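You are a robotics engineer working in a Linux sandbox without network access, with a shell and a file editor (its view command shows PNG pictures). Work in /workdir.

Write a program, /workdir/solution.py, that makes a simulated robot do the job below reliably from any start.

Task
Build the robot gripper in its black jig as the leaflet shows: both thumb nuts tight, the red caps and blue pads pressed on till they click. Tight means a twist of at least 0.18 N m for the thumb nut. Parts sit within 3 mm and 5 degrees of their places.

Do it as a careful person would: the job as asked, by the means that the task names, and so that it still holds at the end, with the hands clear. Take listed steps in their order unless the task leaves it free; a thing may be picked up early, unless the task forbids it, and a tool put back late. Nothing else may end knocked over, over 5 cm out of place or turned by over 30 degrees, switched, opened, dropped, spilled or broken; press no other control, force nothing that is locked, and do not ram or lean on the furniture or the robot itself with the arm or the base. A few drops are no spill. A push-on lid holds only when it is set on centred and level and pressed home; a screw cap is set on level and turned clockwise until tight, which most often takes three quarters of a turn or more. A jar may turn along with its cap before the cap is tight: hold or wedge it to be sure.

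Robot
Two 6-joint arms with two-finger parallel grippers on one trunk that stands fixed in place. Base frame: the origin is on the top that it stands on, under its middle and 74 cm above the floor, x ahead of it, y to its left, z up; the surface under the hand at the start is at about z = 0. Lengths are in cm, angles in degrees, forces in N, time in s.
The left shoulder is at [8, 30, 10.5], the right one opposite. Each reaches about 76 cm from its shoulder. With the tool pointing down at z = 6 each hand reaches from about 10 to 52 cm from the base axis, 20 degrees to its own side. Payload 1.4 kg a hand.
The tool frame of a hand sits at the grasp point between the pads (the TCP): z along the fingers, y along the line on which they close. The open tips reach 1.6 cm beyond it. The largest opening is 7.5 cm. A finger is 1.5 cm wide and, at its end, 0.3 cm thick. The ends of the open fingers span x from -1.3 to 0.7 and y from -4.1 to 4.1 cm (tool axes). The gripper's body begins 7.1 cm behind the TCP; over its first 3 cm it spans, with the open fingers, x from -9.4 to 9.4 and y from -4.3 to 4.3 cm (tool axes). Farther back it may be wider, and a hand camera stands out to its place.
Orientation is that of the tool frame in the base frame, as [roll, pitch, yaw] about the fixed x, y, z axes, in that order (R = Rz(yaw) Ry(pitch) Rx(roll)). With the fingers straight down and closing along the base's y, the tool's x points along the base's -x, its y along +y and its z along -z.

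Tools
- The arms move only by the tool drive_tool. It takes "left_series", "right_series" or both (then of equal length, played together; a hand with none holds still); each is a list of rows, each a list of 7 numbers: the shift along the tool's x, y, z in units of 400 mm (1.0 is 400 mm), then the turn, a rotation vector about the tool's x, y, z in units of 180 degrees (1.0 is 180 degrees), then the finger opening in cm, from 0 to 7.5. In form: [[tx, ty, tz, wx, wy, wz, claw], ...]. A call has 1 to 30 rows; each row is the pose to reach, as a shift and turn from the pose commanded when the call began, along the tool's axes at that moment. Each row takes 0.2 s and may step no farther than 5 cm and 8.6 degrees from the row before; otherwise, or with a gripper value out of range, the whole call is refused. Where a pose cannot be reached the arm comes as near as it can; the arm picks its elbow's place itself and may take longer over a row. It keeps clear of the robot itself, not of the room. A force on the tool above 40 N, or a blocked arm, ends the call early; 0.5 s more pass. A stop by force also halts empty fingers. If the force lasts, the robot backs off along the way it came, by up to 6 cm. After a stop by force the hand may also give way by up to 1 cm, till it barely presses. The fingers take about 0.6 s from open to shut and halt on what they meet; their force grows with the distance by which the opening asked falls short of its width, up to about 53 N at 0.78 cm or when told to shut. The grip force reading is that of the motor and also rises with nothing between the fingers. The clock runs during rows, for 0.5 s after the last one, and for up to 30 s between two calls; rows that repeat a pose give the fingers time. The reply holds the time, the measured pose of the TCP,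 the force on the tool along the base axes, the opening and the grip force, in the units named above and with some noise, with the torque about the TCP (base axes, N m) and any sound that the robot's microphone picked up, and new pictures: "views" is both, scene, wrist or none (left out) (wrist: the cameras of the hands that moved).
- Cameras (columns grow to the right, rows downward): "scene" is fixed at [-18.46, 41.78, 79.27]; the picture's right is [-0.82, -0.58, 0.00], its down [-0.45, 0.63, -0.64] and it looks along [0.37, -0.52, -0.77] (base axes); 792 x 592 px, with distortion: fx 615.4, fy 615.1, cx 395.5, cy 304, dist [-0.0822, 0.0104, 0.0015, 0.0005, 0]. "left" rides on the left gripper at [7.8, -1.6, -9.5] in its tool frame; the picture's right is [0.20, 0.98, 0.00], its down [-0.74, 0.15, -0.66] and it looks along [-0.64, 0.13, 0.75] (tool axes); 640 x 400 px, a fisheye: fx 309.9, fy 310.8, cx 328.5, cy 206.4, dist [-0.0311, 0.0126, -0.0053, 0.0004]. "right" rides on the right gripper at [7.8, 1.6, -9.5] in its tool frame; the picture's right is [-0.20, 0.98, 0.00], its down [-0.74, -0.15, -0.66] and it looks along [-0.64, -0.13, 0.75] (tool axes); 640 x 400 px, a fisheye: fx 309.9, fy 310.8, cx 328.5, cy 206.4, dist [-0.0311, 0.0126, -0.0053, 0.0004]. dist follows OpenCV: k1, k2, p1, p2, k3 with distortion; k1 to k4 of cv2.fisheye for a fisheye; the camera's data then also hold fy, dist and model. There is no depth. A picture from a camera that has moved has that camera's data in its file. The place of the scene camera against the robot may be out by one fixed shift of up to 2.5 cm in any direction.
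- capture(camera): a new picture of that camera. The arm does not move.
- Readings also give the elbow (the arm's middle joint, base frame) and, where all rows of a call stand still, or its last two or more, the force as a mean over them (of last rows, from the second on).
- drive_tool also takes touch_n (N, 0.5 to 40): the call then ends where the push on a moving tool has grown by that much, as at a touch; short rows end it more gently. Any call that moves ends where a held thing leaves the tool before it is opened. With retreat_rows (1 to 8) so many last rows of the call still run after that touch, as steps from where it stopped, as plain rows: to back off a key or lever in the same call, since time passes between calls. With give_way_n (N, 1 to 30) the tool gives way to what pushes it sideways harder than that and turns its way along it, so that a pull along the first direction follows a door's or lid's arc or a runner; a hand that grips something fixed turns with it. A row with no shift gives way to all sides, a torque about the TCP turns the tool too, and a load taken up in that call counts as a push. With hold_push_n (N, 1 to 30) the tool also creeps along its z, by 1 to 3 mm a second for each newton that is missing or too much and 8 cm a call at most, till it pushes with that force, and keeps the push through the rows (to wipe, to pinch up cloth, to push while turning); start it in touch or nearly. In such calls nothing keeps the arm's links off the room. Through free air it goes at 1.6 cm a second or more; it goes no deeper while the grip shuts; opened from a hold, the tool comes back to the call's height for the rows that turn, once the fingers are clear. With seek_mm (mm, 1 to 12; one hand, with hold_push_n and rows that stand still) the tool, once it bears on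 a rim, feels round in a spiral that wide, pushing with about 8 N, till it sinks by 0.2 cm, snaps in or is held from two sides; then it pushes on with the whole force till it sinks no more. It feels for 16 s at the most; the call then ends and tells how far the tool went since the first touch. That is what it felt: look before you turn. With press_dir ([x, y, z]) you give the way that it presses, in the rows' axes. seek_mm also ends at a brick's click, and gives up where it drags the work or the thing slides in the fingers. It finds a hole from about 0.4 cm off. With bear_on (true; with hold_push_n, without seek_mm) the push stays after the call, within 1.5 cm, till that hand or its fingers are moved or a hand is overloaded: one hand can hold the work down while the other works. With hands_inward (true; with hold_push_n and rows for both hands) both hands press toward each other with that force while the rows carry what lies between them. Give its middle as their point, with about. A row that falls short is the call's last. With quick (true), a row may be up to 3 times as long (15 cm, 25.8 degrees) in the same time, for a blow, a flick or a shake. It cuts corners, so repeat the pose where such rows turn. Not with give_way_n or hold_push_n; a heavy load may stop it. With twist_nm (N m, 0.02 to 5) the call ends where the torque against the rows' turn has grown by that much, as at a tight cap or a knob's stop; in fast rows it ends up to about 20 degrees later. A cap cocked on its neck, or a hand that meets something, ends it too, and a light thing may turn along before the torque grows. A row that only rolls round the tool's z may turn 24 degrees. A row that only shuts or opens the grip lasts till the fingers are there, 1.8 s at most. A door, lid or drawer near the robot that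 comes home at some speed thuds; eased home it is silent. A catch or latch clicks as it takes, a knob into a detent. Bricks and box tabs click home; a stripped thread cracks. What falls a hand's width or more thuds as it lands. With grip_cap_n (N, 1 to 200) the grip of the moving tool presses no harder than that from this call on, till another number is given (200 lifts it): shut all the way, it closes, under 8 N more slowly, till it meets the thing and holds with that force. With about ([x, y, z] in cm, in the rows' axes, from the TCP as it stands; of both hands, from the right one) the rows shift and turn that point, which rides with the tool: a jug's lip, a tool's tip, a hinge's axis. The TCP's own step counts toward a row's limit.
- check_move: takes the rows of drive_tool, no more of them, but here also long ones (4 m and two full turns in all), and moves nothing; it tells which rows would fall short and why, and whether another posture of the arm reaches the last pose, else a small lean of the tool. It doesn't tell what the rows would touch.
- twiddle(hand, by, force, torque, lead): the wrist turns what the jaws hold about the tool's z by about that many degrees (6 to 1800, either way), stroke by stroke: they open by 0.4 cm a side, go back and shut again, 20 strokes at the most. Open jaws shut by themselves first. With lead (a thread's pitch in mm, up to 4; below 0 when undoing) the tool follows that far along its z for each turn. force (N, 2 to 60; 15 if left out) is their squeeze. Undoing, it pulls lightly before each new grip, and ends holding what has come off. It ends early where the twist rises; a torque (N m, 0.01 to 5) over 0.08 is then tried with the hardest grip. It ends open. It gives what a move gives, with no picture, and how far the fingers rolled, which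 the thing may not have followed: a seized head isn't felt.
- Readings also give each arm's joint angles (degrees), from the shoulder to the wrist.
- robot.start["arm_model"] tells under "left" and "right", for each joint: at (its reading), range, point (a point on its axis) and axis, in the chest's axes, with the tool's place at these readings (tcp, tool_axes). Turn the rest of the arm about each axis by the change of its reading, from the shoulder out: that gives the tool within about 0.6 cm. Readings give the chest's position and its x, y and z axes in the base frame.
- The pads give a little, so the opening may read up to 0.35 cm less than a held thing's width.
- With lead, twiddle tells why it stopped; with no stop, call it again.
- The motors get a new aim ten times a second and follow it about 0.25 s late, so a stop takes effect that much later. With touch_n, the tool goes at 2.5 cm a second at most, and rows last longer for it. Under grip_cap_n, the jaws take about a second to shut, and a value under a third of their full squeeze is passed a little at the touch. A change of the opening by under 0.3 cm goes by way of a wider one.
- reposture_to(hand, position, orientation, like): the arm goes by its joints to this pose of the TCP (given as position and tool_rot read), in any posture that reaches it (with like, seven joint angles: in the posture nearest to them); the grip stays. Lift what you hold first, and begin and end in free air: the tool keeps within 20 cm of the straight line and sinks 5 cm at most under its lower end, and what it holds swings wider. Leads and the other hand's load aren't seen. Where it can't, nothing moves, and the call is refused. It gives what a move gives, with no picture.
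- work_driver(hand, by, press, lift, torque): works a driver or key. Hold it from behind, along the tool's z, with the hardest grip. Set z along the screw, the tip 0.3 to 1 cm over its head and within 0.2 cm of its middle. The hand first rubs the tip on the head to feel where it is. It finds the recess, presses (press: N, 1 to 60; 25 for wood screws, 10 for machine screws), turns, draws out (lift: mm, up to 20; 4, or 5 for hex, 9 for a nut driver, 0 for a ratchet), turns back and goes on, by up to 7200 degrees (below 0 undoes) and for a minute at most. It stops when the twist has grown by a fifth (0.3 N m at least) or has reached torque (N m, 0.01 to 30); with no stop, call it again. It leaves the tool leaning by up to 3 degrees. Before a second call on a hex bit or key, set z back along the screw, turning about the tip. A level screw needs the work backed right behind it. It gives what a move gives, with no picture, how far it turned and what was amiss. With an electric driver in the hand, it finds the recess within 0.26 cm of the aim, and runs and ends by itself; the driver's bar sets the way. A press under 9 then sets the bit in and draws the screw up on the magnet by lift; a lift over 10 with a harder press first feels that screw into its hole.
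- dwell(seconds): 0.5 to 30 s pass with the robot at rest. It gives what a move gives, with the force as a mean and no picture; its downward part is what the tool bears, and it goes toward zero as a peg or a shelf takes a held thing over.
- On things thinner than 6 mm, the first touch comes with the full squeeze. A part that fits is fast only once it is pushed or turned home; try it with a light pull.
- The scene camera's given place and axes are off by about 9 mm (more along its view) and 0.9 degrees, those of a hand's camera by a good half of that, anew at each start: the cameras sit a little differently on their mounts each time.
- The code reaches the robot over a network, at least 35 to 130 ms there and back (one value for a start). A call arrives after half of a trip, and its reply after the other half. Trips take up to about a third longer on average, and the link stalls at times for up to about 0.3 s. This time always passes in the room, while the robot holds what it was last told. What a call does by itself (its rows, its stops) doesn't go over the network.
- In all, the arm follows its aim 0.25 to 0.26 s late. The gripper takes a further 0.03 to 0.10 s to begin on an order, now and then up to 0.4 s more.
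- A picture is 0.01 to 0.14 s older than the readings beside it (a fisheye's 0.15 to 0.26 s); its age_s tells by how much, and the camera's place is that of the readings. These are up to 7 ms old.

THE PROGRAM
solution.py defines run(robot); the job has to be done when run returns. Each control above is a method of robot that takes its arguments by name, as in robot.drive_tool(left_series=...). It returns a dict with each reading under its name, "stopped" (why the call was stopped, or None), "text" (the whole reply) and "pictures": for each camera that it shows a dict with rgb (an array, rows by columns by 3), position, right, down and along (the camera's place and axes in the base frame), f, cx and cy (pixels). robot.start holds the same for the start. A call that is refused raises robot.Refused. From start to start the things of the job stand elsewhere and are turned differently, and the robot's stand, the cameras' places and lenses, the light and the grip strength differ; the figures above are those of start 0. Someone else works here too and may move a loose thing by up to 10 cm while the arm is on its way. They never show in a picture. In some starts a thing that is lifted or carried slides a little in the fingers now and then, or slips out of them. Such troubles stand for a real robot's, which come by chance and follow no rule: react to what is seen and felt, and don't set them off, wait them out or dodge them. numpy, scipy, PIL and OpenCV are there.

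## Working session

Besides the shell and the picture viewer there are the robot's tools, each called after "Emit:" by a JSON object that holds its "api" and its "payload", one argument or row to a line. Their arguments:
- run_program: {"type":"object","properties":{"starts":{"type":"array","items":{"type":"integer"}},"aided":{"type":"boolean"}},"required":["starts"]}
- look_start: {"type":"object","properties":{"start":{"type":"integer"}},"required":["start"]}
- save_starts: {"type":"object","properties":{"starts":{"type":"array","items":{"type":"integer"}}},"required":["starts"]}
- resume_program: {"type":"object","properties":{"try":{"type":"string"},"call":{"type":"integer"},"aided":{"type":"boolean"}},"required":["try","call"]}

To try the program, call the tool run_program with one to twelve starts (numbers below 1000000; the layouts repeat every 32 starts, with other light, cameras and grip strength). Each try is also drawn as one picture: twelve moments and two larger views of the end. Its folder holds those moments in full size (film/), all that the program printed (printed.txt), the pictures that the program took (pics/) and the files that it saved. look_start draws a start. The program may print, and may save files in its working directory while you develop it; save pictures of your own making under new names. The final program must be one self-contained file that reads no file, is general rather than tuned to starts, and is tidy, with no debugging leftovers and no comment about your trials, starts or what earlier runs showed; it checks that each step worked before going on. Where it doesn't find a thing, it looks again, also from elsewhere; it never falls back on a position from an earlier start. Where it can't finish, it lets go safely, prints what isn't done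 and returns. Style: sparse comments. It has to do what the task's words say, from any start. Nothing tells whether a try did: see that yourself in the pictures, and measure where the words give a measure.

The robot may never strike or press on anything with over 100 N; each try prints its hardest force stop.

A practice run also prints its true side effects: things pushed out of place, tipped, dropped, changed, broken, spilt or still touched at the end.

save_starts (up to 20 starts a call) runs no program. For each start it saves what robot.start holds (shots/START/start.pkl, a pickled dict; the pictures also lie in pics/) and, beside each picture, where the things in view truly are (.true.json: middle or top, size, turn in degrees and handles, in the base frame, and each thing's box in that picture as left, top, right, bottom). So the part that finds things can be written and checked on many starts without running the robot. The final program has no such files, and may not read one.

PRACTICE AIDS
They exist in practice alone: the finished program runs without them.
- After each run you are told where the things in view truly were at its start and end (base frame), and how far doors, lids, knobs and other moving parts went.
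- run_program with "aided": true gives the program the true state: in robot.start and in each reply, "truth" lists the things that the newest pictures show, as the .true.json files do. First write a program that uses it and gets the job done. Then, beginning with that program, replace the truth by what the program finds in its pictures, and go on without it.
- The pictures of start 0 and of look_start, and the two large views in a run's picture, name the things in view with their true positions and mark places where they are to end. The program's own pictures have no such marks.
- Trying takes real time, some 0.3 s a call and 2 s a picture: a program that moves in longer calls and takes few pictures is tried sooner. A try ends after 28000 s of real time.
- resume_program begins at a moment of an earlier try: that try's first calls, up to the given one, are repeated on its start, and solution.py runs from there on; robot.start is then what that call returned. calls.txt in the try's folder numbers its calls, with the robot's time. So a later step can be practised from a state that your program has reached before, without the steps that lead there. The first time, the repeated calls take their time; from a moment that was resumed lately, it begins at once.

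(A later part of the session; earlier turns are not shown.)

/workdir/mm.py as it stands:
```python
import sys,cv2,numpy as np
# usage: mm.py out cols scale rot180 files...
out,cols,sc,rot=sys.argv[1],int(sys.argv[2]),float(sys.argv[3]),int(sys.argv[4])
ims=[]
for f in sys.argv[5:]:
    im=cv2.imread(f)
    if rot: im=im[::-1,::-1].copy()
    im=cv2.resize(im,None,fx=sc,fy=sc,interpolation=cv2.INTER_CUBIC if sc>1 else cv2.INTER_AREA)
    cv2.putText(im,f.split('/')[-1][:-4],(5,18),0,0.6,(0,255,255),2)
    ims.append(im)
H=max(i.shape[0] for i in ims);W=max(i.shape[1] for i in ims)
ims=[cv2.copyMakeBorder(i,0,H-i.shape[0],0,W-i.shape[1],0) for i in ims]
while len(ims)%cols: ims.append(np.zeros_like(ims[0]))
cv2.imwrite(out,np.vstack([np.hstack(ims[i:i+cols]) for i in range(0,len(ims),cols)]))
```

View /tmp/zoom040.png

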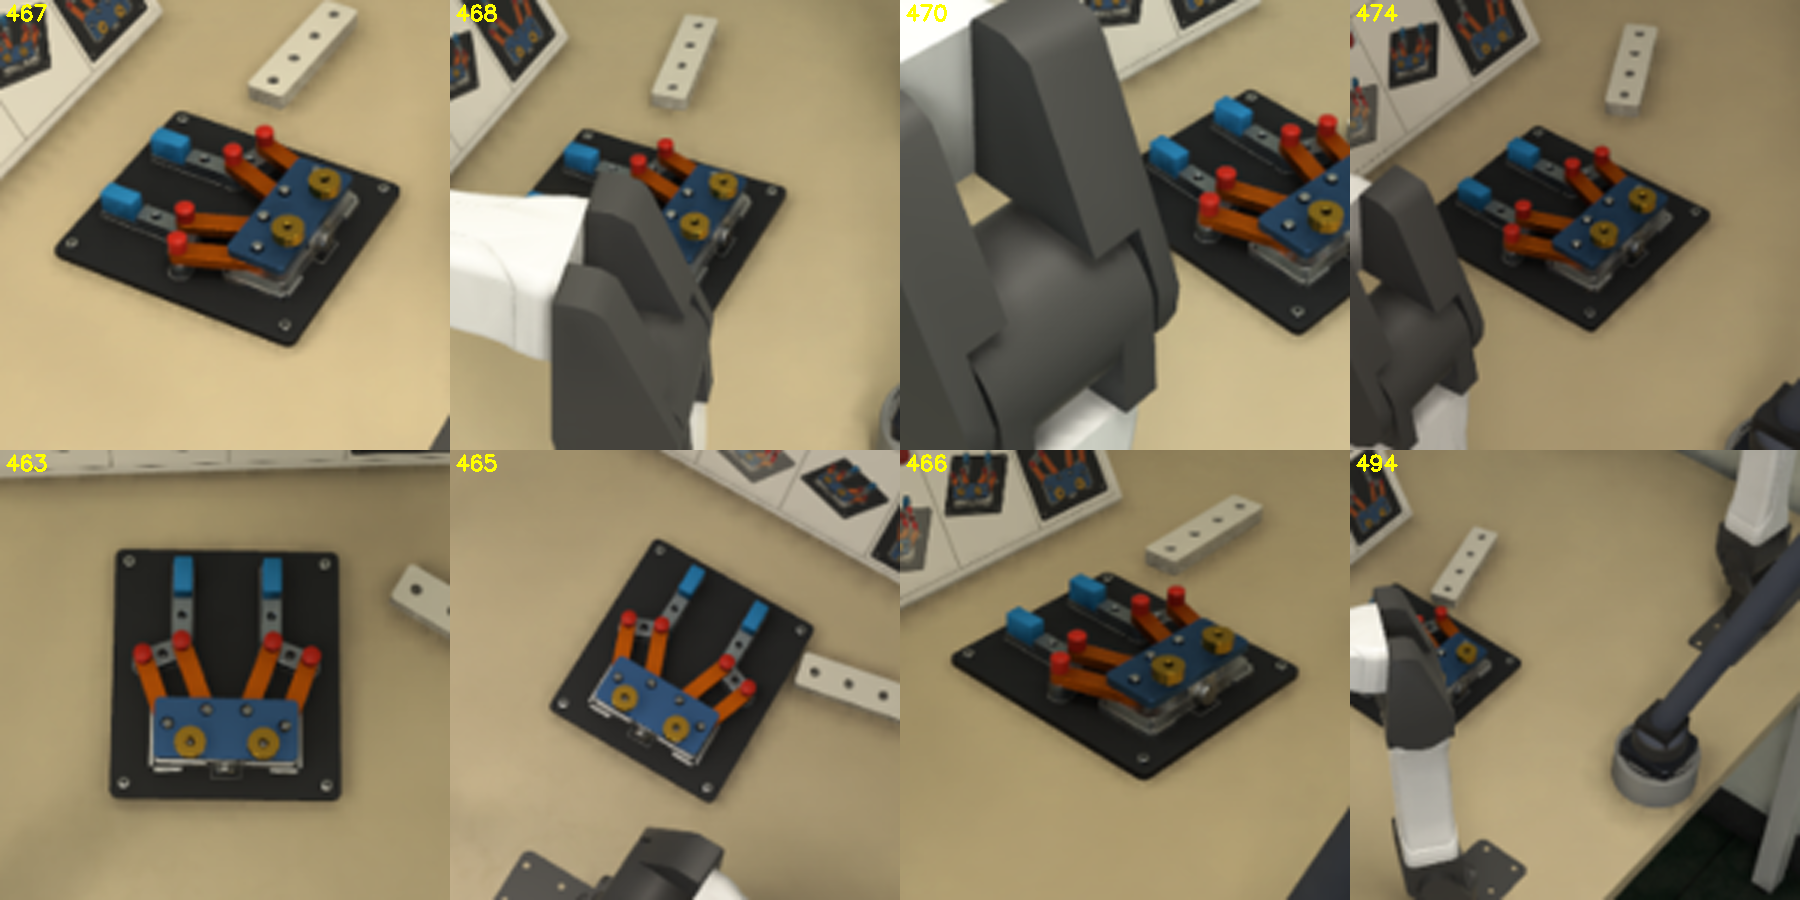

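```bash
cd /workdir; mkdir -p /tmp/s; rm -f /tmp/s/*; pick(){ s=$1; shift; for n in "$@"; do f=$(ls runs/040_start$s/pics/${n}_*.png|head -1); cp $f /tmp/s/${s}_$n.png; echo -n "/tmp/s/${s}_$n.png "; done; }
python3 mm.py /tmp/slipA.png 4 0.72 1 $(pick 464 362 364 379 380) $(pick 465 075 092 094 096 097 107 129 142 145 146 147 149) $(pick 467 120 139 140 156)
python3 mm.py /tmp/slipB.png 4 0.72 1 $(pick 466 259 269 270 271 272 274 275 284 285 287 288 299 396 397 412 414) $(pick 469 391 404 405 406 407 408 418 437)
```

```text
(no output)
```

View /tmp/slipA.png

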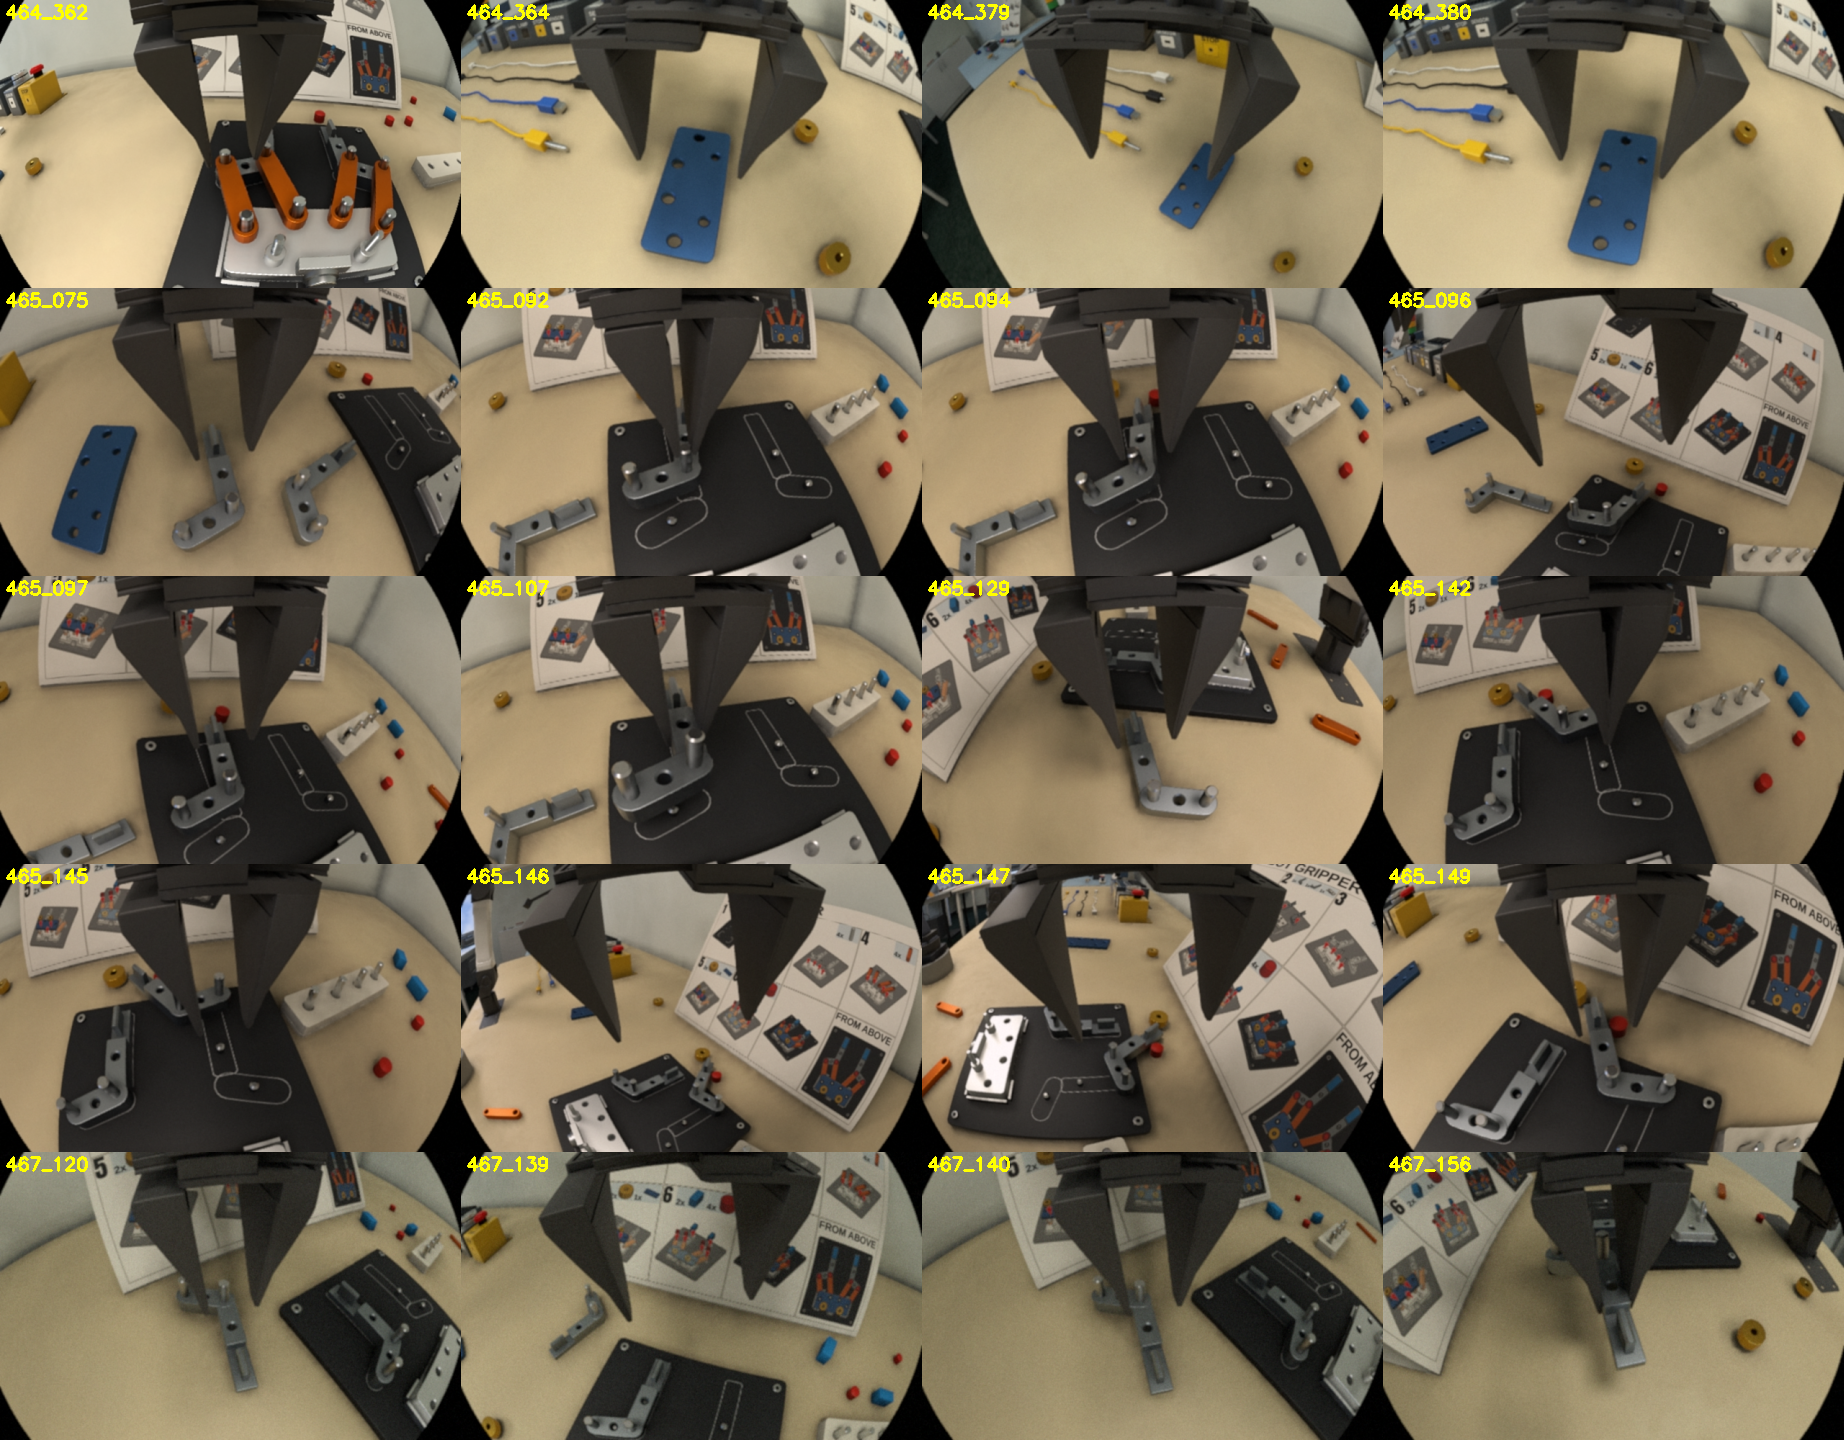

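View /tmp/slipB.png

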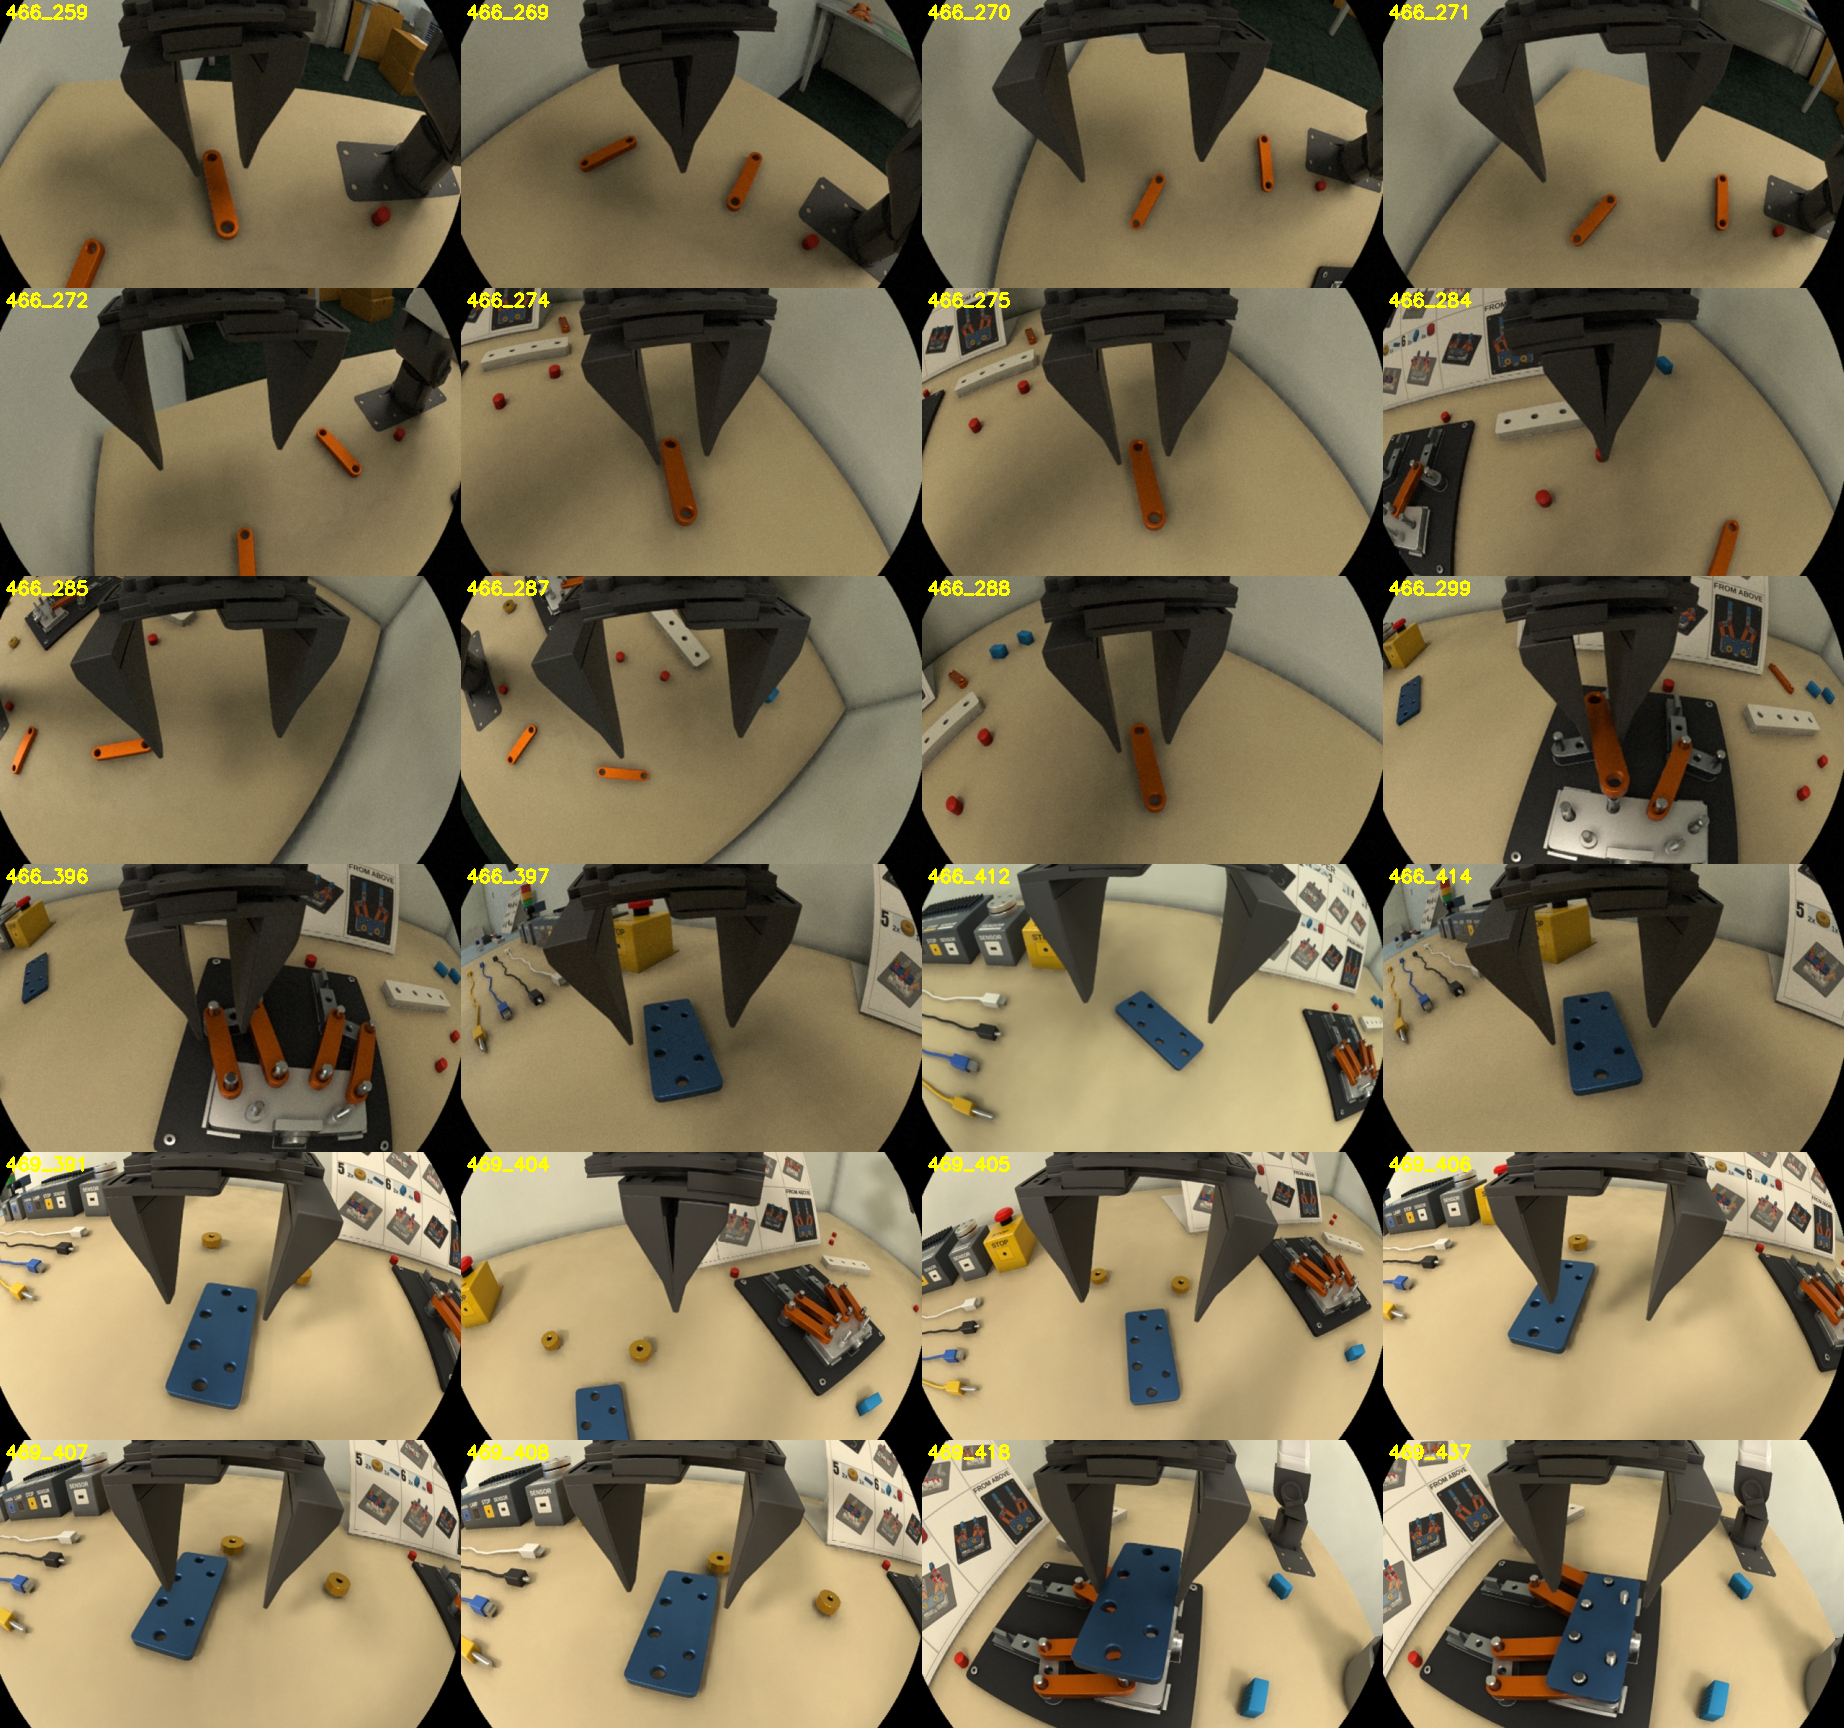

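```bash
cd /workdir; cmp solution.py runs/040_start463/solution.py && echo "identical to the tried version"; grep -nE "open\(|pickle|truth|imread|imwrite|np\.load|DBG|os\." solution.py; grep -nE "^(import|from) " solution.py; grep -n "print(" solution.py; python3 -m py_compile solution.py && echo ok
```

```text
identical to the tried version
6:from contextlib import suppress
7:from functools import lru_cache
8:from itertools import product
10:import cv2
11:import numpy as np
12:from scipy import ndimage
13:from scipy.spatial import ConvexHull
14:from scipy.spatial.distance import cdist
15:from scipy.spatial.transform import Rotation
2287:        print("Stopped: %s. Not done: %s." % (trouble, ", ".join("%s %d" % (kind, n + 1) for kind, n in steps)))
ok
```

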